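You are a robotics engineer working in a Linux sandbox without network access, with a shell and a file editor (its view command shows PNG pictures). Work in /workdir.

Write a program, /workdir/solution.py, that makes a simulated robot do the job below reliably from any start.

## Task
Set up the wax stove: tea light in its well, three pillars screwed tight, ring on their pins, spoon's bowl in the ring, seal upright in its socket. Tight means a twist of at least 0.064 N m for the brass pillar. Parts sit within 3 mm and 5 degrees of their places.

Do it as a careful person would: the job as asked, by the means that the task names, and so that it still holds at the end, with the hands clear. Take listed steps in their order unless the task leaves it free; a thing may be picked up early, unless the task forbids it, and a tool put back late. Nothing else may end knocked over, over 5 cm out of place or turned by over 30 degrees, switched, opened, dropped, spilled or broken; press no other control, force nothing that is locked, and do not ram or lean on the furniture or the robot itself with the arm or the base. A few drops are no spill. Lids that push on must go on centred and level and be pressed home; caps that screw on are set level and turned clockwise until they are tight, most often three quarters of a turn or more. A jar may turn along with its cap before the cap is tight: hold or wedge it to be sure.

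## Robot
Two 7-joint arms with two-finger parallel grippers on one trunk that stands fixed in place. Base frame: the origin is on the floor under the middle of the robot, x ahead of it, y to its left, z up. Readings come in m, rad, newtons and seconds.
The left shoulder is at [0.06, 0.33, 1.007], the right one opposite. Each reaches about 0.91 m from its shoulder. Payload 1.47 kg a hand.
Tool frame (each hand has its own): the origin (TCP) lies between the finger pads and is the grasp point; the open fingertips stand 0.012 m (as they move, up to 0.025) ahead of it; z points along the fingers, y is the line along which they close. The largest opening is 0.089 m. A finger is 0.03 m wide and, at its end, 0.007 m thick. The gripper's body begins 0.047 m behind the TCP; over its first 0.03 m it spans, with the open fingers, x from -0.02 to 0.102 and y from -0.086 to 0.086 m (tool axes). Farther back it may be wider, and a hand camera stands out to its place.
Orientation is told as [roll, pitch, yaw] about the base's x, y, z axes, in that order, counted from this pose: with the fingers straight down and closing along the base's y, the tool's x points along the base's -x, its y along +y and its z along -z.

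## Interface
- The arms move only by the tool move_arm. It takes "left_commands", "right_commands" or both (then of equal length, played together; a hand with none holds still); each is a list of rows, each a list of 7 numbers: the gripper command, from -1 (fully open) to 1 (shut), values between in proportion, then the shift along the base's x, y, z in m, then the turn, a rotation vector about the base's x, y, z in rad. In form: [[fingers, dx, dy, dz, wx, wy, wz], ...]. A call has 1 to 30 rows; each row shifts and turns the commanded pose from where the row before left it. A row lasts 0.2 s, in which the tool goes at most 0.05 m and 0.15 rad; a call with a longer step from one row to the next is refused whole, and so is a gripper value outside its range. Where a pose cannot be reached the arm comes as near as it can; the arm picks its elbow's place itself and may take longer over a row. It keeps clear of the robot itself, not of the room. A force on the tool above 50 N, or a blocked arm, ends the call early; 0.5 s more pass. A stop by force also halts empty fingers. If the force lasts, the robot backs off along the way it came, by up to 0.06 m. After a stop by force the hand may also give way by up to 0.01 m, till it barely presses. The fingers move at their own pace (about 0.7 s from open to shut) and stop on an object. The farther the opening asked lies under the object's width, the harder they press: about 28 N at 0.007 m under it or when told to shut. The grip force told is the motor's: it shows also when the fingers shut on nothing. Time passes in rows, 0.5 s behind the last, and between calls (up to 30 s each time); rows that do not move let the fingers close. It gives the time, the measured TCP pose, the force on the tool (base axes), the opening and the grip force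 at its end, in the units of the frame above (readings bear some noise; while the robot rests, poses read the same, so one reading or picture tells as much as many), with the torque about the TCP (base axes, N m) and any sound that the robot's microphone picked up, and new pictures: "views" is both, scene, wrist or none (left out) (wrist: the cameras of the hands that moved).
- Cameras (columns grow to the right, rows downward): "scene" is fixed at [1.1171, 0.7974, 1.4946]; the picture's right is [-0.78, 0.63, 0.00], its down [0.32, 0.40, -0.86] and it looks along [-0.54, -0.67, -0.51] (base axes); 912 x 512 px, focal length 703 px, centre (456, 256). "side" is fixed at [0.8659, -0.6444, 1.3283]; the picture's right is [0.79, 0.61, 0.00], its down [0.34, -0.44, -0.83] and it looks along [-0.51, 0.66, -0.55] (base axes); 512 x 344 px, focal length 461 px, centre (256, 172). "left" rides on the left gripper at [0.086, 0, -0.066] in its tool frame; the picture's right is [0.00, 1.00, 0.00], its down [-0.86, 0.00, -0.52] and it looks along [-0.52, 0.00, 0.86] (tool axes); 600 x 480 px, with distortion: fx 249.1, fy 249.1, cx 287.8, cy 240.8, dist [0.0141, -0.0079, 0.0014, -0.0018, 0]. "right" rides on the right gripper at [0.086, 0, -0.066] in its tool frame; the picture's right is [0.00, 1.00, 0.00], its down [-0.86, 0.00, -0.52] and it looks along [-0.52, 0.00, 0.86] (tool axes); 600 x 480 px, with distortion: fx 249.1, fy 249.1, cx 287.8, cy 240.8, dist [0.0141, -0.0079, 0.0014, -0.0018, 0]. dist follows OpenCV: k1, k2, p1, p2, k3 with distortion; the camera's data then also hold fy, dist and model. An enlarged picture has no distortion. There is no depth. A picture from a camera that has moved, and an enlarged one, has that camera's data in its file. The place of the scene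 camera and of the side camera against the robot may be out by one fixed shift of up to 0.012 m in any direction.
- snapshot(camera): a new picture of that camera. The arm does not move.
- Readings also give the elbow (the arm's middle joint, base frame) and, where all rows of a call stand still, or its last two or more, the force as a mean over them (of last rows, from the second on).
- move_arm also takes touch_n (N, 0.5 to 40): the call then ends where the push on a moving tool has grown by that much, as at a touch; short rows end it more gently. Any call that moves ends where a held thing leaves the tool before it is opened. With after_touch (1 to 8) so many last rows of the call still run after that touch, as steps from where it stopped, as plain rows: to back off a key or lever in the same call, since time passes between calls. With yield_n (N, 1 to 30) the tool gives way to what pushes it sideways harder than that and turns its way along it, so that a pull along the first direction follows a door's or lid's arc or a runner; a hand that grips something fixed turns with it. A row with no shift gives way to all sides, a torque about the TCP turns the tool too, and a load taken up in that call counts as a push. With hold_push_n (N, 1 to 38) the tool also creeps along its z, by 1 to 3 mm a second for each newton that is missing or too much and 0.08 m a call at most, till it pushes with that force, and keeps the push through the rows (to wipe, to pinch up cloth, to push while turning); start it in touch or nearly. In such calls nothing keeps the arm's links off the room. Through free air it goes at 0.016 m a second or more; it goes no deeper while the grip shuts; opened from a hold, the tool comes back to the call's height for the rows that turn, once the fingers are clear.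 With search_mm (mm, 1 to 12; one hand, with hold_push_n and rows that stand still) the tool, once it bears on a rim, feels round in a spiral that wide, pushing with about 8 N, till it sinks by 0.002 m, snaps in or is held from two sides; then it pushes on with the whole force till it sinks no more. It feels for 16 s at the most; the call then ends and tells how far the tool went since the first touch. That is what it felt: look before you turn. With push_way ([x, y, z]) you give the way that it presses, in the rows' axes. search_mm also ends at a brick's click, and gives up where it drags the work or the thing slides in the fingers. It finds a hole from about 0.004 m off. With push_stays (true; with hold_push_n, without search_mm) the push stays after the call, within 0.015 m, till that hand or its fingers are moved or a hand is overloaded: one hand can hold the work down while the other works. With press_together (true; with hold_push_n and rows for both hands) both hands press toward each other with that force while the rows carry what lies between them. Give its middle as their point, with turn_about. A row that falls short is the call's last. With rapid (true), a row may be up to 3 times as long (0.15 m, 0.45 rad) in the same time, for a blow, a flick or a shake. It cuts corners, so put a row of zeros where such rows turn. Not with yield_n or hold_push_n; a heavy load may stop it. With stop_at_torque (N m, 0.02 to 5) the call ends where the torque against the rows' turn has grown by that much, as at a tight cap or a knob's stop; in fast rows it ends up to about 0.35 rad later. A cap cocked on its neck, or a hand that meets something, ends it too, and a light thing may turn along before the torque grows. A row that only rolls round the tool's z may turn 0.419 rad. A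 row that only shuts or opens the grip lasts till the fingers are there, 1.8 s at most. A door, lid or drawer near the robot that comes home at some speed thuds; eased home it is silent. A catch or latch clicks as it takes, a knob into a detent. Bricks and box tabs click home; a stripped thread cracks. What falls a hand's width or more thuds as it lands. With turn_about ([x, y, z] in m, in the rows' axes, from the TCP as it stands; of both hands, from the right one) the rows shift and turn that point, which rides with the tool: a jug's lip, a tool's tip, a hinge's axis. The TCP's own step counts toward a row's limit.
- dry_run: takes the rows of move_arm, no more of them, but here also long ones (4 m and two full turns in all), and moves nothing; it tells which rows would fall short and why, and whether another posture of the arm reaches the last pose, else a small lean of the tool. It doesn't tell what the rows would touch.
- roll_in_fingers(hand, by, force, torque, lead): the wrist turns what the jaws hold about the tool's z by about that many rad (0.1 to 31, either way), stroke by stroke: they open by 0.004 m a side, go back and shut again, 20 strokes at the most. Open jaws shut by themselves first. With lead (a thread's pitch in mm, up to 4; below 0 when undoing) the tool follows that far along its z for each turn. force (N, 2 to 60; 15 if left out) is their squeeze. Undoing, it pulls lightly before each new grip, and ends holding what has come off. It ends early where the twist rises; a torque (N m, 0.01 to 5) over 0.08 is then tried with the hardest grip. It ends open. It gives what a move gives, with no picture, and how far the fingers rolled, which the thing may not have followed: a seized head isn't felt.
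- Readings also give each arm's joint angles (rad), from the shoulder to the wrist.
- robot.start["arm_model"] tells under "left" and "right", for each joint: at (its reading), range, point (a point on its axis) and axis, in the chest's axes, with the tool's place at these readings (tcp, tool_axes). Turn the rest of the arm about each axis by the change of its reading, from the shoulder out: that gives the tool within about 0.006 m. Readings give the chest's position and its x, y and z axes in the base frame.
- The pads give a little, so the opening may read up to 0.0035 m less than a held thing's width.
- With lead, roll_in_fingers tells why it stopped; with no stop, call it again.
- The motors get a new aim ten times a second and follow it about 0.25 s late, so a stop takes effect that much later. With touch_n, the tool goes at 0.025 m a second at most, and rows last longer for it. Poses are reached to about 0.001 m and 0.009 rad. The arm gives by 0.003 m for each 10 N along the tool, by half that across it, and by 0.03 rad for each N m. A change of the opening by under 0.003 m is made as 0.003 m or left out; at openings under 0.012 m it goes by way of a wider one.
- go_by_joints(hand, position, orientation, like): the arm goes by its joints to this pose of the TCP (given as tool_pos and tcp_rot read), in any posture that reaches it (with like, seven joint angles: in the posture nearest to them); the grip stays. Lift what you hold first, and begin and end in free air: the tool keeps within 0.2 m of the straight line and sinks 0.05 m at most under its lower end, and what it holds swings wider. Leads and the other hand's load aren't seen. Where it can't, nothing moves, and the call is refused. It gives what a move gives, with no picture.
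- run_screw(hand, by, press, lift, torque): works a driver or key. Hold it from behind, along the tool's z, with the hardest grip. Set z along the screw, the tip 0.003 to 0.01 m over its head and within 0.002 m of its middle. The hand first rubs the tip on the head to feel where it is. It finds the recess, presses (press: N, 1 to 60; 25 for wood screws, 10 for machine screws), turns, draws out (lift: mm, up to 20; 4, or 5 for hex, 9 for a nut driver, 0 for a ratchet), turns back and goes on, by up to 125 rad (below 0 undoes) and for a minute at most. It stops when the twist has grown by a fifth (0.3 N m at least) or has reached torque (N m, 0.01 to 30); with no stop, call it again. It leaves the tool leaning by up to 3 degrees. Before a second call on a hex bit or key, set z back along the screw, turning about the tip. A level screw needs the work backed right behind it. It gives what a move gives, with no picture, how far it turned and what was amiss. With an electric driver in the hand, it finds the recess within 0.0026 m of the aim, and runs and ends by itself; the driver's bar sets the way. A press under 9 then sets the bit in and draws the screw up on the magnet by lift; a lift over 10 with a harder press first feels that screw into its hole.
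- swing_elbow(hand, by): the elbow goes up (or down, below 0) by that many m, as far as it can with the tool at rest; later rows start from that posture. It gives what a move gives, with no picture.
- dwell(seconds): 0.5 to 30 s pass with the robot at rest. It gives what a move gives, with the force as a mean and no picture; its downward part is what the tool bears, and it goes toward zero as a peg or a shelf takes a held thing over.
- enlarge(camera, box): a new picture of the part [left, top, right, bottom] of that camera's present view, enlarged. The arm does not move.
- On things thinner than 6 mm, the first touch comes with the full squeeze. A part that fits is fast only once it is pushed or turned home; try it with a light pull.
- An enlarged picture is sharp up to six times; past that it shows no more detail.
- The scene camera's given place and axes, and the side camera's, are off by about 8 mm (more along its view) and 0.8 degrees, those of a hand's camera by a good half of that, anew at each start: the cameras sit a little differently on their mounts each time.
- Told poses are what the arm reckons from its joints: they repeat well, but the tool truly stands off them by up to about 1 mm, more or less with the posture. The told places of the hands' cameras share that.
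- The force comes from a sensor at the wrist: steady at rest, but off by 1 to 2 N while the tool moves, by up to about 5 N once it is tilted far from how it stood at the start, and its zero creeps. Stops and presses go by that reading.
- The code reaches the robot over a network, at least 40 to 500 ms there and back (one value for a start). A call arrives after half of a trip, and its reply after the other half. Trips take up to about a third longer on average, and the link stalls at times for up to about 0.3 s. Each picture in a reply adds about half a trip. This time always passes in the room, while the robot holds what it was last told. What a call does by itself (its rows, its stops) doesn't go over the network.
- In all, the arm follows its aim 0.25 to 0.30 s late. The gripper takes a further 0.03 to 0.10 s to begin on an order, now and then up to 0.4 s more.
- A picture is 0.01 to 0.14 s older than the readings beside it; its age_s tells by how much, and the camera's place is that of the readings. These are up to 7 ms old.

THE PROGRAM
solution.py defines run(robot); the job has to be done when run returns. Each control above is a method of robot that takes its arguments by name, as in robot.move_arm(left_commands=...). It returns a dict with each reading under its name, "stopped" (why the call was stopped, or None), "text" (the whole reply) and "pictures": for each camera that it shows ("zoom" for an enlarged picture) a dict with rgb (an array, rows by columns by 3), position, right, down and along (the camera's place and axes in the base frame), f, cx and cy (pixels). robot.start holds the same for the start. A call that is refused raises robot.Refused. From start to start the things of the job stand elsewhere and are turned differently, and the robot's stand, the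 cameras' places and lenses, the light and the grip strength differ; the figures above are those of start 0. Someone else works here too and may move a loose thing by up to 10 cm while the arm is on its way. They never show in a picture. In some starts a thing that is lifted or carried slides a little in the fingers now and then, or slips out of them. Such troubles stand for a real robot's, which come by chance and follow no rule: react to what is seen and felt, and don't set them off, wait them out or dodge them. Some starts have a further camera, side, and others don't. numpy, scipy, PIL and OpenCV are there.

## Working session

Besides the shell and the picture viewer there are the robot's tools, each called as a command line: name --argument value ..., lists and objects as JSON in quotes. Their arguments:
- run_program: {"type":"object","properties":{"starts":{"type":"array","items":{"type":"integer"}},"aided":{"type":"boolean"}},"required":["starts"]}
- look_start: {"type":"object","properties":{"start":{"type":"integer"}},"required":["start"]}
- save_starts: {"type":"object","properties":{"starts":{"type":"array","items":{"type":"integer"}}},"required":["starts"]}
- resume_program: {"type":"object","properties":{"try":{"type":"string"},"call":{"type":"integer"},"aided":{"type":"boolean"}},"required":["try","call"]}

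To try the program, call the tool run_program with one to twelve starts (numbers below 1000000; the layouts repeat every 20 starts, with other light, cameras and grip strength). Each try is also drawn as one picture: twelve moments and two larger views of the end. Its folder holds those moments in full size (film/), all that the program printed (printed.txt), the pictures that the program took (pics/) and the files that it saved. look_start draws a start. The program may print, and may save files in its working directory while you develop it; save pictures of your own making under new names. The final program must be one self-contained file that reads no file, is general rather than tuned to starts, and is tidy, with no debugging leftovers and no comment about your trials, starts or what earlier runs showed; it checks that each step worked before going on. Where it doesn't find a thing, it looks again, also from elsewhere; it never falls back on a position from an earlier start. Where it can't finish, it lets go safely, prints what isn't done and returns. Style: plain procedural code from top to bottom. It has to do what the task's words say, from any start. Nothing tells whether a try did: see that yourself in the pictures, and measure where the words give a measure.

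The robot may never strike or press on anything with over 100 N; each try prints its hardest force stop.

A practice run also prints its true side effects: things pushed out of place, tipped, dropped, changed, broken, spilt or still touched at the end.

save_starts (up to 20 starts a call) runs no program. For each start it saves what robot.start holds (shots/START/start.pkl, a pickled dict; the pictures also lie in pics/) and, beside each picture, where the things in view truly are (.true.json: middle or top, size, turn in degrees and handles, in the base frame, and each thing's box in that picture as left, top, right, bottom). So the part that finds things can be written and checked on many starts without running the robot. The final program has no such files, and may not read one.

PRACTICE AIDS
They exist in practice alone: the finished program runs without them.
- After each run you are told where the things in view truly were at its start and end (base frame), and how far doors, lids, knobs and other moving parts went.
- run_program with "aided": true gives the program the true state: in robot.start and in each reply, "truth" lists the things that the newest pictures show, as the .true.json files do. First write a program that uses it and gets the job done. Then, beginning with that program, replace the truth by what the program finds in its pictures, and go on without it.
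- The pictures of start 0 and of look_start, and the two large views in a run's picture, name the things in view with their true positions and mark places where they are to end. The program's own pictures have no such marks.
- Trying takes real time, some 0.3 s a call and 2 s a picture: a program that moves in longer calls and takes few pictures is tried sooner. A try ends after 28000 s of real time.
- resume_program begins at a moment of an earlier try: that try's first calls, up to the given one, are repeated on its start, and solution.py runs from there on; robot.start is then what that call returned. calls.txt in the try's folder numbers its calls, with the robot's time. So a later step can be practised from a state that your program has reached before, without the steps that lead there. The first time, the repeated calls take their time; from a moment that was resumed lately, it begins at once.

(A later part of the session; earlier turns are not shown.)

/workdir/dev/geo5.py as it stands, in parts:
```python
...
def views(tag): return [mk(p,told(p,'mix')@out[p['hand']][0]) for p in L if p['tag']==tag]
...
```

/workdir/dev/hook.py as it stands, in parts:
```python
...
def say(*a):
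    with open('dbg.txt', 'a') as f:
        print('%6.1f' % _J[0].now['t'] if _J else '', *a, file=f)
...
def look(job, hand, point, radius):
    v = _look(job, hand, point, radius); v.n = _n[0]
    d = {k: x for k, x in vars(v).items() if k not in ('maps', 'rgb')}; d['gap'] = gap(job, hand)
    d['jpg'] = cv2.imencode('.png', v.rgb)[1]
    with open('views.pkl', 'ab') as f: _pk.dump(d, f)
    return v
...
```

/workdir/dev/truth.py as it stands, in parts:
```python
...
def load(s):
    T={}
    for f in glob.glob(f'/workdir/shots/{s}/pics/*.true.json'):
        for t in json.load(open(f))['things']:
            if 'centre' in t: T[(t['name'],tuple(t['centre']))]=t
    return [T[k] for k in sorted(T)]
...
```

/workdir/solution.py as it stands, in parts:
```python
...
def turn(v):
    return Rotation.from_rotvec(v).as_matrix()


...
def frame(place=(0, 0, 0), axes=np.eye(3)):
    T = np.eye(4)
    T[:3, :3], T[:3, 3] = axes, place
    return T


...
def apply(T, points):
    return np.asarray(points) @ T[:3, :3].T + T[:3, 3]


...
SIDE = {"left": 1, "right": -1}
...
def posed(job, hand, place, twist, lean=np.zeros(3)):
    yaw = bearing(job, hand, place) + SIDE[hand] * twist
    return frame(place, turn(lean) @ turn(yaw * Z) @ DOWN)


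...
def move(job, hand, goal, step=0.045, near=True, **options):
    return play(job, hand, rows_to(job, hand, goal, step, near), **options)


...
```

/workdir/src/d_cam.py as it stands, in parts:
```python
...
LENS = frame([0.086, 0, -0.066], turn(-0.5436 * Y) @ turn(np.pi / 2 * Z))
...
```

```bash
cd /workdir && cat src/a_head.py src/b_parts.py src/c_arm.py
```

```text
"""Sets up the wax stove: tea light, three pillars, ring, spoon and seal.

Poses are 4 x 4 matrices in the robot's base frame. Lengths are in metres, except
where a table of a part's shape is marked as millimetres.
"""
from types import SimpleNamespace

import cv2
import numpy as np
from scipy.ndimage import map_coordinates
from scipy.optimize import least_squares
from scipy.spatial.transform import Rotation

MM = 0.001
X, Y, Z = np.eye(3)
inv = np.linalg.inv
norm = np.linalg.norm


class Unfinished(Exception):
    """The job cannot go on; the text says why."""


# ---------------------------------------------------------------- geometry

def unit(v):
    return v / (norm(v, axis=-1, keepdims=True) + 1e-12)


def turn(v):
    return Rotation.from_rotvec(v).as_matrix()


def rotvec(R):
    return Rotation.from_matrix(R).as_rotvec()


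def frame(place=(0, 0, 0), axes=np.eye(3)):
    T = np.eye(4)
    T[:3, :3], T[:3, 3] = axes, place
    return T


def spin(angle):
    return frame(axes=turn(angle * Z))


def nudge(x):
    return frame(x[:3], turn(x[3:]))


def apply(T, points):
    return np.asarray(points) @ T[:3, :3].T + T[:3, 3]


def raised(T, by):
    return frame(by * Z) @ T


def angle_between(a, b):
    return np.arctan2(norm(np.cross(a, b)), a @ b)


def swing(a, b):
    """The shortest rotation vector that takes direction a to direction b."""
    return unit(np.cross(a, b)) * angle_between(a, b)


def polar(radius, angle, height=0.0):
    return np.array([radius * np.cos(angle), radius * np.sin(angle), height])


def lathe(profile, at=(0, 0, 0), count=48):
    """Points of a turned shape about z, from (radius, height) pairs in millimetres."""
    angles = np.linspace(0, 2 * np.pi, count, endpoint=False)
    return np.array([polar(r, a, h) for r, h in profile for a in angles]) * MM + at


def block(xs, ys, zs):
    """Points of a box, from coordinates in millimetres."""
    return np.array([[x, y, z] for x in xs for y in ys for z in zs]) * MM


# ---------------------------------------------------------------- the parts

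THIRDS = np.radians([90, 210, 330])
WELL = np.array([-42 * MM, 0, 0])
SOCKET = np.array([58 * MM, 0, 0])
STUDS = [WELL + polar(29 * MM, a) for a in THIRDS]
SLAB_HEIGHT = 22 * MM
WELL_DEPTH = 5 * MM
SOCKET_DEPTH = 10 * MM
STUD_HEIGHT = 8 * MM
PILLAR_HEIGHT = 50.5 * MM
RING_HEIGHT = 7 * MM


def piece(points, channel, sign, kind="solid"):
    """A convex piece of a part, inside which sign * channel is higher than around it.

    Solid pieces together make the part's silhouette. A "face" is a flat mark on the
    part's top, a "bore" a hole of which the near edge shows, and a "top" a flat top
    of which the far edges show.
    """
    return SimpleNamespace(points=points, channel=channel, sign=sign, kind=kind)


SHAPES = {
    "base": [piece(lathe([(21.24, 0)], WELL), "marble", -1, "face"),
             piece(lathe([(14.63, 0)], SOCKET), "marble", -1, "face"),
             piece(block((-100.1, 100.1), (-50.1, 50.1), (0,)), "marble", 1, "top")]
    + [piece(lathe([(2.45, 0), (2.45, 6.76), (1.44, 8)], at, 24), "marble", -1) for at in STUDS],
    "tea light": [piece(lathe([(19.1, 16)]), "warm", -1, "face")],
    "pillar": [piece(lathe([(5.9, 0), (5.9, 50.5)]), "yellow", 1),
               piece(lathe([(2.55, 50.5), (2.55, 54), (1.4, 56.6)], count=24), "yellow", 1)],
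    "ring": [piece(lathe([(38.9, 0), (38.9, 7)], count=96), "yellow", 1),
             piece(lathe([(16.65, 7)]), "yellow", -1, "bore")]
    + [piece(lathe([(2.96, 7)], polar(29 * MM, a), 24), "light", -1, "face") for a in THIRDS],
    "spoon": [piece(lathe([(20.93, 0), (20.93, 1.7)]), "red", 1),
              piece(lathe([(14.97, 1.7)]), "red", 1, "face"),
              piece(block((19, 48), (-3.57, 3.57), (0.4, 1.6)), "red", 1),
              piece(lathe([(4.44, 46.3), (5.85, 51.1), (6.24, 101.1), (2.86, 106)],
                          count=24)[:, [2, 0, 1]] + 3.1 * MM * Z, "light", -1),
              piece(lathe([(15.8 * np.cos(a), 1.7 - 14.8 * np.sin(a))
                           for a in np.linspace(0.1, 1.5, 7)], count=24), "red", 1)],
    "seal": [piece(lathe([(12.3, 0), (12.3, 11.2), (7, 14)]), "yellow", 1),
             piece(lathe([(7.1, 21), (7.7, 26), (7.7, 28), (6.05, 33)], count=24), "light", -1),
             piece(lathe([(6.05, 33), (6.5, 40), (7.9, 48)], count=24), "light", -1),
             piece(lathe([(7.9, 48), (10.3, 56), (11.85, 62), (11.85, 68), (11.7, 74),
                          (8.7, 79), (4, 84)], count=32), "light", -1)],
}


# ---------------------------------------------------------------- the arms

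SIDE = {"left": 1, "right": -1}
OTHER = {"left": "right", "right": "left"}
DOWN = np.diag([-1.0, 1.0, -1.0])
OPEN = 0.089
WRIST_BACK, WRIST_ASIDE = 0.247, 0.076


def call(job, control, **arguments):
    reply = getattr(job.robot, control)(**arguments)
    if "left_tool_pos" in reply:
        job.now, job.settled = reply, control == "dwell"
    return reply


def settle(job):
    if not job.settled:
        call(job, "dwell", seconds=0.5)


def tool(job, hand):
    axes = Rotation.from_euler("xyz", job.now[hand + "_tcp_rot"]).as_matrix() @ DOWN
    return frame(job.now[hand + "_tool_pos"], axes)


def gap(job, hand):
    return job.now[hand + "_finger_gap"]


def fingertip(opening):
    """How far the fingertips stand ahead of the TCP; the fingers swing on a linkage."""
    return np.sqrt(0.055 ** 2 - (opening / 2 - 0.009) ** 2) - 0.030


def bearing(job, hand, place):
    return np.arctan2(*(place - job.shoulder[hand])[1::-1])


def stretch(job, hand, T):
    """The distance from shoulder to wrist that a tool pose needs."""
    way = T[:3, 3] - WRIST_BACK * T[:3, 2] - job.shoulder[hand]
    along = way @ T[:3, 2]
    return np.hypot(norm(way - along * T[:3, 2]) - WRIST_ASIDE, along)


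def lean_and_twist(job, hand, T, near=np.pi):
    """A tool pose's lean from the plumb line, and its twist.

    The twist is the tool's yaw counted from the bearing of the shoulder, in the way
    that the last joint turns; that joint's stops lie near 0 and 2 pi.
    """
    lean = swing(-Z, T[:3, 2])
    upright = turn(-lean) @ T[:3, :3] @ DOWN
    twist = SIDE[hand] * (np.arctan2(upright[1, 0], upright[0, 0]) - bearing(job, hand, T[:3, 3]))
    return lean, (twist - near + np.pi) % (2 * np.pi) + near - np.pi


def posed(job, hand, place, twist, lean=np.zeros(3)):
    yaw = bearing(job, hand, place) + SIDE[hand] * twist
    return frame(place, turn(lean) @ turn(yaw * Z) @ DOWN)


def rows_to(job, hand, goal, step, near):
    """Rows along a straight line to the goal, turning the way the last joint allows."""
    start = tool(job, hand)
    lean0, twist0 = lean_and_twist(job, hand, start, job.now[hand + "_joint angles"][6] + np.pi)
    lean1, twist1 = lean_and_twist(job, hand, goal, twist0 if near else np.pi)
    way = goal[:3, 3] - start[:3, 3]
    yaw0 = bearing(job, hand, start[:3, 3]) + SIDE[hand] * twist0
    yaw1 = bearing(job, hand, goal[:3, 3]) + SIDE[hand] * twist1
    count = int(max(norm(way) / step, (abs(yaw1 - yaw0) + norm(lean1 - lean0)) / 0.14)) + 1
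    axes = [turn(lean0 + s * (lean1 - lean0)) @ turn((yaw0 + s * (yaw1 - yaw0)) * Z)
            for s in np.linspace(0, 1, count + 1)]
    return [[job.grip[hand], *way / count, *rotvec(b @ a.T)] for a, b in zip(axes, axes[1:])]


def play(job, hand, rows, **options):
    rows = np.array(rows, float).tolist()
    for first in range(0, len(rows), 30):
        reply = call(job, "move_arm", **{hand + "_commands": rows[first:first + 30]}, **options)
        if reply["stopped"]:
            break
    return reply


def move(job, hand, goal, step=0.045, near=True, **options):
    return play(job, hand, rows_to(job, hand, goal, step, near), **options)


def set_fingers(job, hand, opening):
    job.grip[hand] = float(np.clip(1 - 2 * opening / OPEN, -1, 1))
    return play(job, hand, [[job.grip[hand], 0, 0, 0, 0, 0, 0]])


def trim(job, hand, goal, point, within=0.3 * MM, tries=4):
    """Takes out the arm's own sticking, till a point on the tool is at its goal."""
    for _ in range(tries):
        settle(job)
        miss = apply(goal, point) - apply(tool(job, hand), point)
        if norm(miss[:2]) < within and abs(miss[2]) < 3 * within:
            return
        play(job, hand, [[job.grip[hand], *np.clip(0.8 * miss, -0.02, 0.02), 0, 0, 0]])
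    settle(job)
```

```bash
cd /workdir && cat src/d_cam.py dev/hook.py dev/x1.py dev/truth.py dev/mont.py
```

```text
# ---------------------------------------------------------------- pictures

LENS = frame([0.086, 0, -0.066], turn(-0.5436 * Y) @ turn(np.pi / 2 * Z))
LEAST_EDGE = {"marble": 0.05, "yellow": 0.05, "warm": 0.03, "red": 0.02, "light": 0.04}


def channels(rgb):
    """Maps in which the materials stand out, whatever the brightness."""
    smooth = cv2.GaussianBlur(rgb.astype(np.float32), (0, 0), 0.9)
    red, green, blue = np.moveaxis(smooth, 2, 0)
    r, g, b = np.log(red + 8), np.log(green + 8), np.log(blue + 8)
    return {"yellow": g - b, "red": r - g, "warm": r - b, "light": (r + g + b) / 3,
            "marble": (1.5 * blue - 0.5 * red) / (np.percentile(green, 90) + 1)}


def look(job, hand, point, radius):
    """An enlarged picture of a ball round the point, from where the hand is."""
    settle(job)
    lens = job.robot.start["pictures"][hand]
    height, width = lens["rgb"].shape[:2]
    x, y, z = apply(inv(tool(job, hand) @ LENS @ job.mount[hand]), point)
    z = max(z, 0.03)
    half = np.array([width, height]) * np.clip(lens["f"] * radius / z / height, 1 / 12, 0.5)
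    middle = np.clip(np.array([x, y]) / z * lens["f"] + [lens["cx"], lens["cy"]],
                     half, [width, height] - half)
    box = [int(round(v)) for v in (*(middle - half), *(middle + half))]
    picture = call(job, "enlarge", camera=hand, box=box)["pictures"]["zoom"]
    axes = np.array([picture["right"], picture["down"], picture["along"]]).T
    wrist = frame(job.now[hand + "_tool_pos"], turn(rotvec(axes)) @ LENS[:3, :3].T)
    return SimpleNamespace(hand=hand, wrist=wrist, pose=wrist @ LENS @ job.mount[hand],
                           f=picture["f"], centre=np.array([picture["cx"], picture["cy"]]) - 0.5,
                           maps=channels(picture["rgb"]), rgb=picture["rgb"],
                           fingers=[apply(wrist, p) for p in finger_shapes(gap(job, hand))])


def finger_shapes(opening):
    """Convex outlines of the fingers, their links and the gripper's body, in the tool frame."""
    half, tip = opening / 2 / MM, fingertip(opening) / MM
    shapes = [block((-30, 30), (-60, 60), (-47, -80))]
    for side in (-1, 1):
        shapes.append(np.vstack([
            block((-15, 15), (side * half, side * (half + 7)), (tip,)),
            block((-15, 15), (side * half, side * (half + 12)), (tip - 38,))]))
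        shapes.append(np.vstack([
            block((-19, 19), (side * (half + 3), side * (half + 24)), (tip - 36, tip - 60)),
            block((-19, 19), (side * 10, side * 48), (-60,))]))
    return shapes


def project(view, points):
    seen = (points - view.pose[:3, 3]) @ view.pose[:3, :3]
    return seen[..., :2] / np.maximum(seen[..., 2:], MM) * view.f + view.centre


def sample(image, pixels):
    return map_coordinates(image, [pixels[..., 1], pixels[..., 0]], order=1, cval=np.nan)


def hull(view, points):
    """The corners of a convex shape's outline: their indices, and their pixels."""
    pixels = project(view, points)
    corners = cv2.convexHull(pixels.astype(np.float32), returnPoints=False)[:, 0]
    return corners, pixels[corners]


def covered(view, points, pixels, margin):
    corners = hull(view, points)[1]
    outward = unit((np.roll(corners, -1, 0) - corners)[:, ::-1] * [1, -1])
    return (pixels @ outward.T - (corners * outward).sum(1) < margin).all(1)


def outline(view, points):
    """Evenly spread points on a convex shape's outline, and its outward normals in the picture."""
    corners, pixels = hull(view, points)
    sides = np.roll(pixels, -1, 0) - pixels
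    ends = np.r_[0, np.cumsum(norm(sides, axis=1) + 1e-6)]
    count = int(np.clip(ends[-1] / 5, 12, 100))
    marks = (np.arange(count) + 0.5) * ends[-1] / count
    side = np.searchsorted(ends, marks) - 1
    share = ((marks - ends[side]) / np.diff(ends)[side])[:, None]
    spots = points[corners[side]] * (1 - share) + points[np.roll(corners, -1)[side]] * share
    return spots, unit(sides[side][:, ::-1] * [1, -1])


def visible_outlines(view, shape, T, hidden):
    """For each piece of a shape at pose T, the points of its outline that the view can show."""
    eye = view.pose[:3, 3]
    placed = [apply(T, part.points) for part in shape]
    for part, points in zip(shape, placed):
        spots, normals = outline(view, points)
        pixels = project(view, spots)
        keep = np.ones(len(spots), bool)
        if part.kind == "solid":
            for other, other_points in zip(shape, placed):
                if other is not part and other.kind == "solid":
                    keep &= ~covered(view, other_points, pixels + normals, 0.5)
        else:
            keep &= (eye - spots) @ T[:3, 2] > 0.15 * norm(eye - spots, axis=1)
        if part.kind == "bore":
            keep &= ((spots - points.mean(0)) * (eye - spots)).sum(1) > 0
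        if part.kind == "top":
            share = apply(inv(T), spots)[:, :2] / part.points.max(0)[:2]
            beyond = share * apply(inv(T), eye)[:2] / part.points.max(0)[:2]
            keep &= ((abs(share) > 0.999) & (beyond < 1)).any(1) & (abs(share).min(1) < 0.8)
        for other_points in view.fingers + hidden:
            keep &= ~covered(view, other_points, pixels, 2.0)
        if keep.any():
            yield part, spots[keep], normals[keep]


def find_edges(view, part, spots, normals, reach):
    """Searches across an outline for the piece's edge: its offsets, where found, where in view."""
    scale = view.f / max(np.median(apply(inv(view.pose), spots)[:, 2]), 0.03)
    half = int(reach * scale) + 3
    steps = np.arange(-half, half + 1.0)
    across = project(view, spots)[:, None] + normals[:, None] * steps[:, None]
    values = part.sign * sample(view.maps[part.channel], across)
    shown = np.isfinite(values).all(1)
    fall = np.nan_to_num(values[:, :-2] - values[:, 2:])
    peaks = fall[:, 1:-1] * ((fall[:, 1:-1] >= fall[:, :-2]) & (fall[:, 1:-1] > fall[:, 2:]))
    best = (peaks * (1 - 0.6 * (steps[2:-2] / half) ** 2)).argmax(1)
    row = np.arange(len(best))
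    before, at, after = fall[row, best], fall[row, best + 1], fall[row, best + 2]
    offset = steps[best + 2] + 0.5 * (before - after) / np.minimum(before - 2 * at + after, -1e-9)
    return offset / scale, shown & (peaks[row, best] > LEAST_EDGE[part.channel]), shown


def fit(views, shape, T, spread, reaches, basis=None, hidden=()):
    """Moves a shape from pose T till its outlines lie on the edges in the views.

    spread is how far it may plausibly shift and turn along the axes of basis (its own
    frame if none is given). Gives the pose and the share of the outline that is matched.
    """
    basis = T if basis is None else basis
    local, x, matched = inv(basis) @ T, np.zeros(6), 0.0
    prior = np.diag(np.asarray(spread, float) ** -2.0)
    for reach in np.array(reaches) * MM:
        slopes, offsets, total = [], [], 0
        for view in views:
            for part, spots, normals in visible_outlines(view, shape, T, list(hidden)):
                offset, found, shown = find_edges(view, part, spots, normals, reach)
                seen = apply(inv(view.pose), spots)
                push = np.c_[normals, -(normals * seen[:, :2] / seen[:, 2:]).sum(1)]
                push = push @ view.pose[:3, :3].T @ basis[:3, :3]
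                arm = apply(inv(basis), spots) - x[:3]
                slopes.append(np.c_[push, np.cross(arm, push)][found])
                offsets.append(offset[found])
                total += shown.sum()
        if sum(map(len, offsets)) < 12:
            return T, 0.0
        J, r, step = np.vstack(slopes), np.concatenate(offsets), np.zeros(6)
        for softness in np.maximum(reach * np.array([1, 0.5, 0.3, 0.2, 0.2]), 0.12 * MM):
            weight = 1 / (1 + ((r - J @ step) / softness) ** 2) / max(0.5 * MM, reach) ** 2
            step = np.linalg.solve((J.T * weight) @ J + prior, (J.T * weight) @ r - prior @ x)
        x = np.r_[x[:3] + step[:3], rotvec(turn(step[3:]) @ turn(x[3:]))]
        T = basis @ nudge(x) @ local
        matched = (abs(r - J @ step) < max(0.4 * MM, 0.4 * reach)).sum() / total
    return T, matched




# ---- DEV HOOKS
import pickle as _pk
np.set_printoptions(suppress=True, linewidth=200, precision=2)
_J = []
def say(*a):
    with open('dbg.txt', 'a') as f:
        print('%6.1f' % _J[0].now['t'] if _J else '', *a, file=f)
def show(T):
    return '%s ax %s yaw %.1f' % (T[:3, 3] * 1e3, np.degrees(T[:2, 2]), np.degrees(np.arctan2(T[1, 0], T[0, 0])))
_call, _look, _fit = call, look, fit
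_n = [0]
def call(job, control, **k):
    if not _J: _J.append(job)
    r = _call(job, control, **k); _n[0] += 1
    if control not in ('enlarge', 'dwell', 'dry_run'):
        h = k.get('hand') or ('left' if 'left_commands' in k else 'right')
        opt = {a: b for a, b in k.items() if not a.endswith('_commands')}
        extra = [l for l in r['text'].split('\n') if not l.startswith(('left_', 'right_', 'chest', 't:', 'stopped', 'left joints', 'right joints'))]
        say('#%d' % _n[0], control if control != 'move_arm' else 'mv%d' % len(k[h + '_commands']), h[0], opt or '', np.array(r[h + '_tool_pos']) * 1e3, 'F', r[h + '_contact_force'], 'gap %.1f' % (1e3 * r[h + '_finger_gap']), r[h + '_gripper_force'], 'j7', r[h + '_joint angles'][6], (r['stopped'] or '').replace('the force on the tool changed by as much as was asked; the commanded pose now lies on the row', 'TOUCH').replace('stopped in ', '')[:75].split("'s line")[0], *extra)
    return r
def look(job, hand, point, radius):
    v = _look(job, hand, point, radius); v.n = _n[0]
    d = {k: x for k, x in vars(v).items() if k not in ('maps', 'rgb')}; d['gap'] = gap(job, hand)
    d['jpg'] = cv2.imencode('.png', v.rgb)[1]
    with open('views.pkl', 'ab') as f: _pk.dump(d, f)
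    return v
def fit(views, shape, T, spread, reaches, basis=None, hidden=()):
    out, q = _fit(views, shape, T, spread, reaches, basis, hidden)
    name = ([k for k in SHAPES if SHAPES[k][0] is shape[0]] + ['?'])[0]
    with open('fits.pkl', 'ab') as f: _pk.dump(dict(views=[(getattr(v, 'n', -1), v.pose) for v in views], name=name, T0=T, T=out, q=q, spread=spread, reaches=reaches, basis=basis, hidden=hidden), f)
    if q > 0.3: say('   fit', name, [getattr(v, 'n', -1) for v in views], show(out), 'q %.2f' % q, 'moved', (out[:3, 3] - T[:3, 3]) * 1e3)
    return out, q
def truth(job,n): return [t for t in job.robot.start['truth'] if t['name']==n]
def eye_pose(job,hand,point,twist,pitch,distance):
    R=posed(job,hand,point,twist)[:3,:3]@turn(pitch*Y)
    return frame(point-R@apply(LENS,distance*Z),R)
def calibrate(job,hand,B):
    S=[]
    for tw,pt,d in [(0.6,-0.35,0.22),(0.6,0.15,0.22),(1.7,0,0.2),(2.9,0.35,0.22),(2.9,-0.2,0.22)]:
        move(job,hand,eye_pose(job,hand,B[:3,3],tw,pt,d),near=False)
        v=look(job,hand,B[:3,3],0.115)
        T,q=fit([v],SHAPES['base'][:3],B,[.02]*3+[.03]*3,[12,8,6,4,2])
        T,q=fit([v],SHAPES['base'],T,[.02]*3+[.03]*3,[2,1,.6,.5])
        S.append((v.wrist@LENS,inv(v.pose)@T))
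    def res(x):
        E=[inv(B@nudge(x[6:]))@c@nudge(x[:6])@A for c,A in S]
        return np.concatenate([np.r_[e[:3,3],rotvec(e[:3,:3])*.2] for e in E])*1e3
    s=least_squares(res,np.zeros(12),x_scale=1e-3); job.mount[hand]=nudge(s.x[:6]); say('cal',s.x*1e3,s.fun.std())
    return B@nudge(s.x[6:])
def mkjob(robot):
    st=robot.start
    return SimpleNamespace(robot=robot,now=st,settled=False,grip={h:-1.0 for h in SIDE},mount={h:np.eye(4) for h in SIDE},shoulder={h:np.array([.06,.33*SIDE[h],1.007]) for h in SIDE})
def run(robot):
    job=mkjob(robot); h='left'
    b=truth(job,'marble stove base')[0]; B=frame(np.array(b['centre'])+[0,0,.007])@spin(np.radians(b['yaw']))
    move(job,'right',posed(job,'right',np.array([.33,-.42,1.08]),0.8),near=False)
    B=calibrate(job,h,B); say('B',show(B))
    def locate(name,t,mid,rad):
        T=frame(np.r_[t['centre'][:2],t['foot_top_z'][0]+.0005]); V=[]
        for tw in (1.0,2.2):
            move(job,h,eye_pose(job,h,T[:3,3]+mid*Z,tw,-.1,.24),near=False); V.append(look(job,h,T[:3,3]+mid*Z,rad))
        return fit(V,SHAPES[name],T,[.005]*3+[1e-4]*3,[3,2,1,.5,.5])[0]
    def pick(T,G,op):
        set_fingers(job,h,op); move(job,h,raised(G,.07),near=False); move(job,h,raised(G,.008)); trim(job,h,raised(G,.008),np.zeros(3)); move(job,h,G,touch_n=4)
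        set_fingers(job,h,0); settle(job); H=inv(tool(job,h))@T; say('held',show(H))
        look(job,h,T[:3,3]+.02*Z,.035)
        move(job,h,raised(tool(job,h),.075),0.03)
        return H
    def inhand(name,H,mid,rad):
        v=look(job,h,apply(tool(job,h)@H,mid*Z),rad)
        T,q=fit([v],SHAPES[name],v.wrist@H,[.003,.001,.003,.005,.1,.005],[2,1,.6,.5,.5],basis=v.wrist@frame(.015*Z))
        say('   inhand',show(inv(v.wrist)@T)); return inv(v.wrist)@T
    T=locate('tea light',truth(job,'tea light')[0],.016,.03)
    G=posed(job,h,T[:3,3]+(.007+fingertip(.038))*Z,1.5)@frame([-.005,0,0])
    H=pick(T,G,.056); inhand('tea light',H,.012,.03)
    goals=[B@frame(WELL-WELL_DEPTH*Z)@spin(a)@inv(H) for a in np.linspace(0,2*np.pi,360)]
    goals=[g for g in goals if 0.6<lean_and_twist(job,h,g)[1]<3.5]
    g=max(goals,key=lambda g:min(abs(apply(inv(g)@B,s)[0]) for s in STUDS))
    move(job,h,raised(g,.08),.03,near=False); move(job,h,raised(g,.009)); H2=inhand('tea light',H,.012,.04)
    trim(job,h,raised(g,.008),H[:3,3]); say('at',show(inv(B)@tool(job,h)@H))
    move(job,h,raised(g,-.002),.002,touch_n=3); settle(job); say('at',show(inv(B)@tool(job,h)@H),job.now['left_contact_force'])
    play(job,h,[[1,0,0,0,0,0,0]]*3,hold_push_n=5,search_mm=3); settle(job); say('at',show(inv(B)@tool(job,h)@H),job.now['left_contact_force'])
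    set_fingers(job,h,.048); move(job,h,raised(tool(job,h),.03)); v=look(job,h,apply(B,WELL),.04)
    move(job,h,raised(tool(job,h),.06))
    for k in range(3):
        T=locate('pillar',truth(job,'brass pillar')[k],.028,.04)
        G=posed(job,h,T[:3,3]+.045*Z,2.6)
        H=pick(T,G,.03); inhand('pillar',H,.028,.035)
        g=posed(job,h,apply(B,STUDS[k])+.045*Z,2.6); g[:3,3]+=apply(B,STUDS[k])-(g@H)[:3,3]
        off=[0,.001,.002][k]; g=frame(off*X)@g
        move(job,h,raised(g,.08),.03,near=False); move(job,h,raised(g,.012)); H2=inhand('pillar',H,.025,.04)
        trim(job,h,raised(g,.011),H[:3,3]); at=lambda:say('at',(apply(inv(B)@tool(job,h),H[:3,3])-STUDS[k])*1e3,job.now['left_contact_force'],job.now['left_torque']); at()
        move(job,h,raised(g,.0),.002,touch_n=3); settle(job); at(); look(job,h,apply(B,STUDS[k])+.01*Z,.02)
        if k>0: play(job,h,[[1,0,0,0,0,0,0]]*3,hold_push_n=5,search_mm=3); settle(job); at(); look(job,h,apply(B,STUDS[k])+.01*Z,.02)
        for i in range(4):
            r=call(job,'roll_in_fingers',hand=h,by=6.3,force=15,torque=0.1,lead=0.8); settle(job); at(); look(job,h,apply(B,STUDS[k])+.01*Z,.02)
        job.grip[h]=1-2*.03/OPEN; set_fingers(job,h,.03); move(job,h,raised(tool(job,h),.09))
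import json,pickle,glob
N=['marble stove base','brass pillar','tea light','brass ring','melting spoon','wax seal','spoon tray','pillar tray']
def load(s):
    T={}
    for f in glob.glob(f'/workdir/shots/{s}/pics/*.true.json'):
        for t in json.load(open(f))['things']:
            if 'centre' in t: T[(t['name'],tuple(t['centre']))]=t
    return [T[k] for k in sorted(T)]
if __name__=='__main__':
  for n in N:
    print(n)
    for s in range(20):
        print('  ',s,*[f"{t['centre']} {t.get('yaw')} {t.get('tilt')} {t.get('foot_top_z')}" for t in load(s) if t['name']==n][:1])
  print({(t['name'],str(t)) for s in range(20) for t in load(s) if 'size' not in t})
import sys
from PIL import Image, ImageDraw
def mont(fs,out,cols=2,w=None):
    ims=[Image.open(f).convert('RGB') if isinstance(f,str) else Image.fromarray(f) for f in fs]
    if w: ims=[i.resize((w,int(i.height*w/i.width)),Image.LANCZOS) for i in ims]
    W=max(i.width for i in ims);H=max(i.height for i in ims)
    M=Image.new('RGB',(W*cols,H*((len(ims)+cols-1)//cols)))
    for k,i in enumerate(ims):
        if isinstance(fs[k],str): ImageDraw.Draw(i).text((3,3),'/'.join(fs[k].split('/')[-3::2]),fill=(0,255,0))
        M.paste(i,((k%cols)*W,(k//cols)*H))
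    M.save(out)
if __name__=='__main__':
    mont(sys.argv[4:],sys.argv[1],int(sys.argv[2]),int(sys.argv[3]) or None)
```

```bash
cd /workdir
cat shots/0/pics/*scene.true.json | head -c 3000; echo; cat dev/x2.py; python3 -c "
import pickle
f=open('runs/006_start5/views.pkl','rb')
import cv2
n=0
while n<8:
    d=pickle.load(f); print(d['n'],cv2.imdecode(d['jpg'],1).shape,d['f'],d['centre']); n+=1
"; head -30 runs/006_start5/calls.txt | cut -c1-150; ls -la --time-style=full-iso runs/006_start5 runs/006_start5/pics | head -40
```

```text
{"time_s": 0.0, "things": [{"name": "marble stove base", "centre": [0.606, -0.042, 0.776], "size": [0.2, 0.1, 0.03], "yaw": 142.0, "tilt": 1, "foot_top_z": [0.759, 0.793], "box": [315, 299, 435, 342]}, {"name": "tea light", "centre": [0.587, 0.295, 0.767], "size": [0.038, 0.038, 0.016], "yaw": -77.0, "tilt": 0, "foot_top_z": [0.759, 0.776], "box": [506, 414, 533, 441]}, {"name": "brass ring", "centre": [0.537, -0.264, 0.783], "size": [0.077, 0.077, 0.007], "yaw": -82.0, "tilt": 0, "foot_top_z": [0.779, 0.786], "box": [324, 239, 364, 262]}, {"name": "melting spoon", "centre": [0.465, -0.301, 0.784], "size": [0.127, 0.042, 0.022], "yaw": -82.0, "tilt": 0, "foot_top_z": [0.773, 0.795], "box": [344, 218, 388, 243]}, {"name": "wax seal", "centre": [0.578, -0.333, 0.809], "size": [0.025, 0.025, 0.084], "yaw": 131.0, "tilt": 0, "foot_top_z": [0.767, 0.851], "box": [299, 212, 315, 253]}, {"name": "brass pillar", "centre": [0.564, 0.24, 0.796], "size": [0.012, 0.012, 0.056], "yaw": -93.0, "tilt": 0, "foot_top_z": [0.767, 0.824], "box": [502, 371, 511, 403]}, {"name": "brass pillar", "centre": [0.56, 0.185, 0.796], "size": [0.012, 0.012, 0.056], "yaw": -93.0, "tilt": 0, "foot_top_z": [0.767, 0.824], "box": [479, 351, 488, 383]}, {"name": "brass pillar",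 "centre": [0.557, 0.13, 0.796], "size": [0.012, 0.012, 0.056], "yaw": -93.0, "tilt": 0, "foot_top_z": [0.767, 0.824], "box": [459, 333, 467, 364]}, {"name": "pillar tray", "centre": [0.525, 0.187, 0.767], "size": [0.18, 0.16, 0.016], "yaw": -93.0, "tilt": 0, "foot_top_z": [0.759, 0.775], "box": [427, 322, 578, 429]}, {"name": "spoon tray", "centre": [0.514, -0.307, 0.772], "size": [0.18, 0.16, 0.026], "yaw": -82.0, "tilt": 0, "foot_top_z": [0.759, 0.785], "box": [284, 214, 401, 279]}]}
def run(robot):
    st=robot.start
    job=SimpleNamespace(robot=robot,now=st,settled=False,grip={h:-1.0 for h in SIDE},mount={h:np.eye(4) for h in SIDE},shoulder={h:np.array([.06,.33*SIDE[h],1.007]) for h in SIDE})
    h='left'
    for by,tq in [(-.5,.04),(-.5,.06),(-.5,.08),(-.5,.1),(-.5,.13),(2,.12),(2,.16),(2,.2),(2,.3),(2,.45),(2,.7)]:
        r=call(job,'roll_in_fingers',hand=h,by=by,force=15,torque=tq); say([t for t in r['truth'] if t['name'] in('marble stove base',)], [(t['centre'],t['yaw']) for t in r['truth'] if t['name']=='brass pillar'])
        r=robot.snapshot(camera='left'); say([(t['centre'],t['yaw']) for t in r['truth'] if t['name'] in ('brass pillar','marble stove base')])
    set_fingers(job,h,.03); move(job,h,raised(tool(job,h),.09))
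    P=np.array([.45,.12,1.0])
    for i,(yaw,op) in enumerate([(np.pi/2,.089),(np.pi,.089),(np.pi,.025),(np.pi/2,.025)]):
        move(job,h,frame(P,turn(yaw*Z)@DOWN),near=False); set_fingers(job,h,op)
        if i==0:
            R=turn(np.pi/2*Z)@turn(-1.02*Y)@DOWN
            move(job,'right',frame(P+[0,0,.06]-R@apply(LENS,.38*Z),R),near=False)
        v=look(job,'right',P+[0,0,.06],.11)
        with open('hand.pkl','ab') as f: _pk.dump((v.rgb,inv(tool(job,h))@v.pose,v.f,v.centre,gap(job,h)),f)
4 (479, 600, 3) 458.1 [297.9 238.1]
7 (479, 600, 3) 459.9 [298.8 239. ]
10 (479, 600, 3) 419.7 [298.5 240. ]
13 (479, 600, 3) 456.4 [298.8 240.8]
16 (479, 600, 3) 459.9 [299.7 239. ]
19 (479, 600, 3) 1491.5 [303.8 237.7]
22 (479, 600, 3) 1491.5 [297.9 237.7]
36 (479, 600, 3) 670.3 [307.5  28.8]
1 2.5 s move_arm
2 4.3 s move_arm
3 5.5 s dwell
4 5.7 s enlarge
5 7.4 s move_arm
6 8.6 s dwell
7 8.8 s enlarge
8 11.6 s move_arm
9 12.8 s dwell
10 13.0 s enlarge
11 16.4 s move_arm
12 17.6 s dwell
13 17.8 s enlarge
14 19.7 s move_arm
15 20.9 s dwell
16 21.1 s enlarge
17 24.6 s move_arm
18 25.8 s dwell
19 26.0 s enlarge
20 28.9 s move_arm
21 30.1 s dwell
22 30.3 s enlarge
23 31.8 s move_arm
24 33.8 s move_arm
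25 35.1 s move_arm
26 36.3 s dwell
27 37.2 s move_arm
28 38.4 s dwell
29 39.3 s move_arm
30 40.6 s dwell
runs/006_start5:
total 18148
drwxr-xr-x 4 agent agent     4096 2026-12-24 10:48:54.782889960 +0000 .
drwxr-xr-x 8 agent agent     4096 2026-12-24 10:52:55.414879153 +0000 ..
-rw-r--r-- 1 agent agent     4213 1970-01-01 00:00:00.000000000 +0000 calls.txt
-rw-r--r-- 1 agent agent    22665 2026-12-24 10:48:14.662891761 +0000 dbg.txt
drwxr-xr-x 2 agent agent     4096 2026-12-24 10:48:54.754889961 +0000 film
-rw-r--r-- 1 agent agent  1605176 1970-01-01 00:00:00.000000000 +0000 film.png
-rw-r--r-- 1 agent agent    19476 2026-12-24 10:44:48.762901008 +0000 fits.pkl
drwxr-xr-x 2 agent agent     4096 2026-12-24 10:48:11.883766833 +0000 pics
-rw-r--r-- 1 agent agent        0 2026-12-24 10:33:49.799969299 +0000 printed.txt
-rw-r--r-- 1 agent agent    23027 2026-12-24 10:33:49.244490650 +0000 solution.py
-rw-r--r-- 1 agent agent 16882286 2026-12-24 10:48:11.914891885 +0000 views.pkl

runs/006_start5/pics:
total 18980
drwxr-xr-x 2 agent agent   4096 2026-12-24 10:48:11.883766833 +0000 .
drwxr-xr-x 4 agent agent   4096 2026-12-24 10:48:54.782889960 +0000 ..
-rw-r--r-- 1 agent agent    271 1970-01-01 00:00:00.000000000 +0000 000_left.json
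-rw-r--r-- 1 agent agent 446902 1970-01-01 00:00:00.000000000 +0000 000_left.png
-rw-r--r-- 1 agent agent    276 1970-01-01 00:00:00.000000000 +0000 000_right.json
-rw-r--r-- 1 agent agent 351730 1970-01-01 00:00:00.000000000 +0000 000_right.png
-rw-r--r-- 1 agent agent    196 1970-01-01 00:00:00.000000000 +0000 000_scene.json
-rw-r--r-- 1 agent agent 796139 1970-01-01 00:00:00.000000000 +0000 000_scene.png
-rw-r--r-- 1 agent agent    197 1970-01-01 00:00:00.000000000 +0000 000_side.json
-rw-r--r-- 1 agent agent 288171 1970-01-01 00:00:00.000000000 +0000 000_side.png
-rw-r--r-- 1 agent agent    199 1970-01-01 00:00:00.000000000 +0000 005_zoom.json
-rw-r--r-- 1 agent agent 454953 1970-01-01 00:00:00.000000000 +0000 005_zoom.png
-rw-r--r-- 1 agent agent    198 1970-01-01 00:00:00.000000000 +0000 008_zoom.json
-rw-r--r-- 1 agent agent 421765 1970-01-01 00:00:00.000000000 +0000 008_zoom.png
-rw-r--r-- 1 agent agent    199 1970-01-01 00:00:00.000000000 +0000 012_zoom.json
-rw-r--r-- 1 agent agent 430600 1970-01-01 00:00:00.000000000 +0000 012_zoom.png
-rw-r--r-- 1 agent agent    201 1970-01-01 00:00:00.000000000 +0000 016_zoom.json
-rw-r--r-- 1 agent agent 431500 1970-01-01 00:00:00.000000000 +0000 016_zoom.png
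-rw-r--r-- 1 agent agent    202 1970-01-01 00:00:00.000000000 +0000 019_zoom.json
-rw-r--r-- 1 agent agent 425736 1970-01-01 00:00:00.000000000 +0000 019_zoom.png
-rw-r--r-- 1 agent agent    199 1970-01-01 00:00:00.000000000 +0000 023_zoom.json
-rw-r--r-- 1 agent agent 405468 1970-01-01 00:00:00.000000000 +0000 023_zoom.png
-rw-r--r-- 1 agent agent    201 1970-01-01 00:00:00.000000000 +0000 027_zoom.json
-rw-r--r-- 1 agent agent 398237 1970-01-01 00:00:00.000000000 +0000 027_zoom.png
```

View /workdir/start0/pics/000_scene.png

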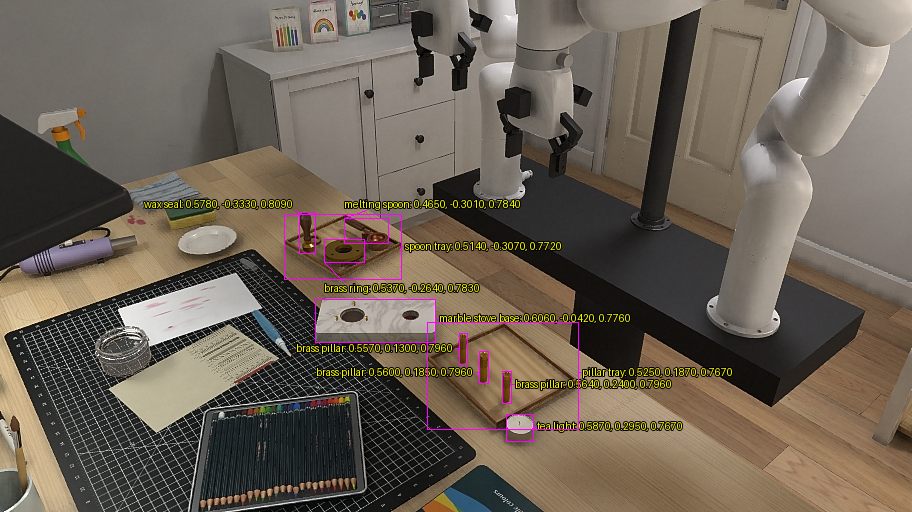

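```bash
cd /workdir && python3 - <<'E'
s=open('src/d_cam.py').read()
s=s.replace('''    lens = job.robot.start["pictures"][hand]
    height, width = lens["rgb"].shape[:2]
''','''    lens = job.lens[hand]
    height, width = lens["rgb"].shape[:2]
''')
open('src/d_cam.py','w').write(s)
E
cat > dev/x3.py <<'E'
def eye_pose(job,hand,point,twist,pitch,distance):
    R=posed(job,hand,point,twist)[:3,:3]@turn(pitch*Y)
    return frame(point-R@apply(LENS,distance*Z),R)
def run(robot):
    st=robot.start
    job=SimpleNamespace(robot=robot,now=st,settled=False,lens=st['pictures'],grip={h:-1.0 for h in SIDE},mount={h:np.eye(4) for h in SIDE},shoulder={h:np.array([.06,.33*SIDE[h],1.007]) for h in SIDE})
    import time
    say({k:v for k,v in st.items() if k.endswith(('pos','elbow'))}, list(st['pictures']), st['arm_model']['left'])
    move(job,'right',posed(job,'right',np.array([.33,-.42,1.08]),0.8),near=False)
    for h,P,tws in [('left',(.57,0,.78),(.6,2.4)),('left',(.55,.25,.78),(2.4,.6)),('right',(.52,-.24,.78),(.6,2.4))]:
        if h=='right': move(job,'left',posed(job,'left',np.array([.33,.42,1.08]),0.8),near=False)
        for tw in tws:
            move(job,h,eye_pose(job,h,np.array(P),tw,0,.38),near=False); look(job,h,np.array(P),.24)
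    say(time.time())
E
cat src/[a-d]_*.py dev/hook.py dev/x3.py > solution.py
```

```text
(no output)
```

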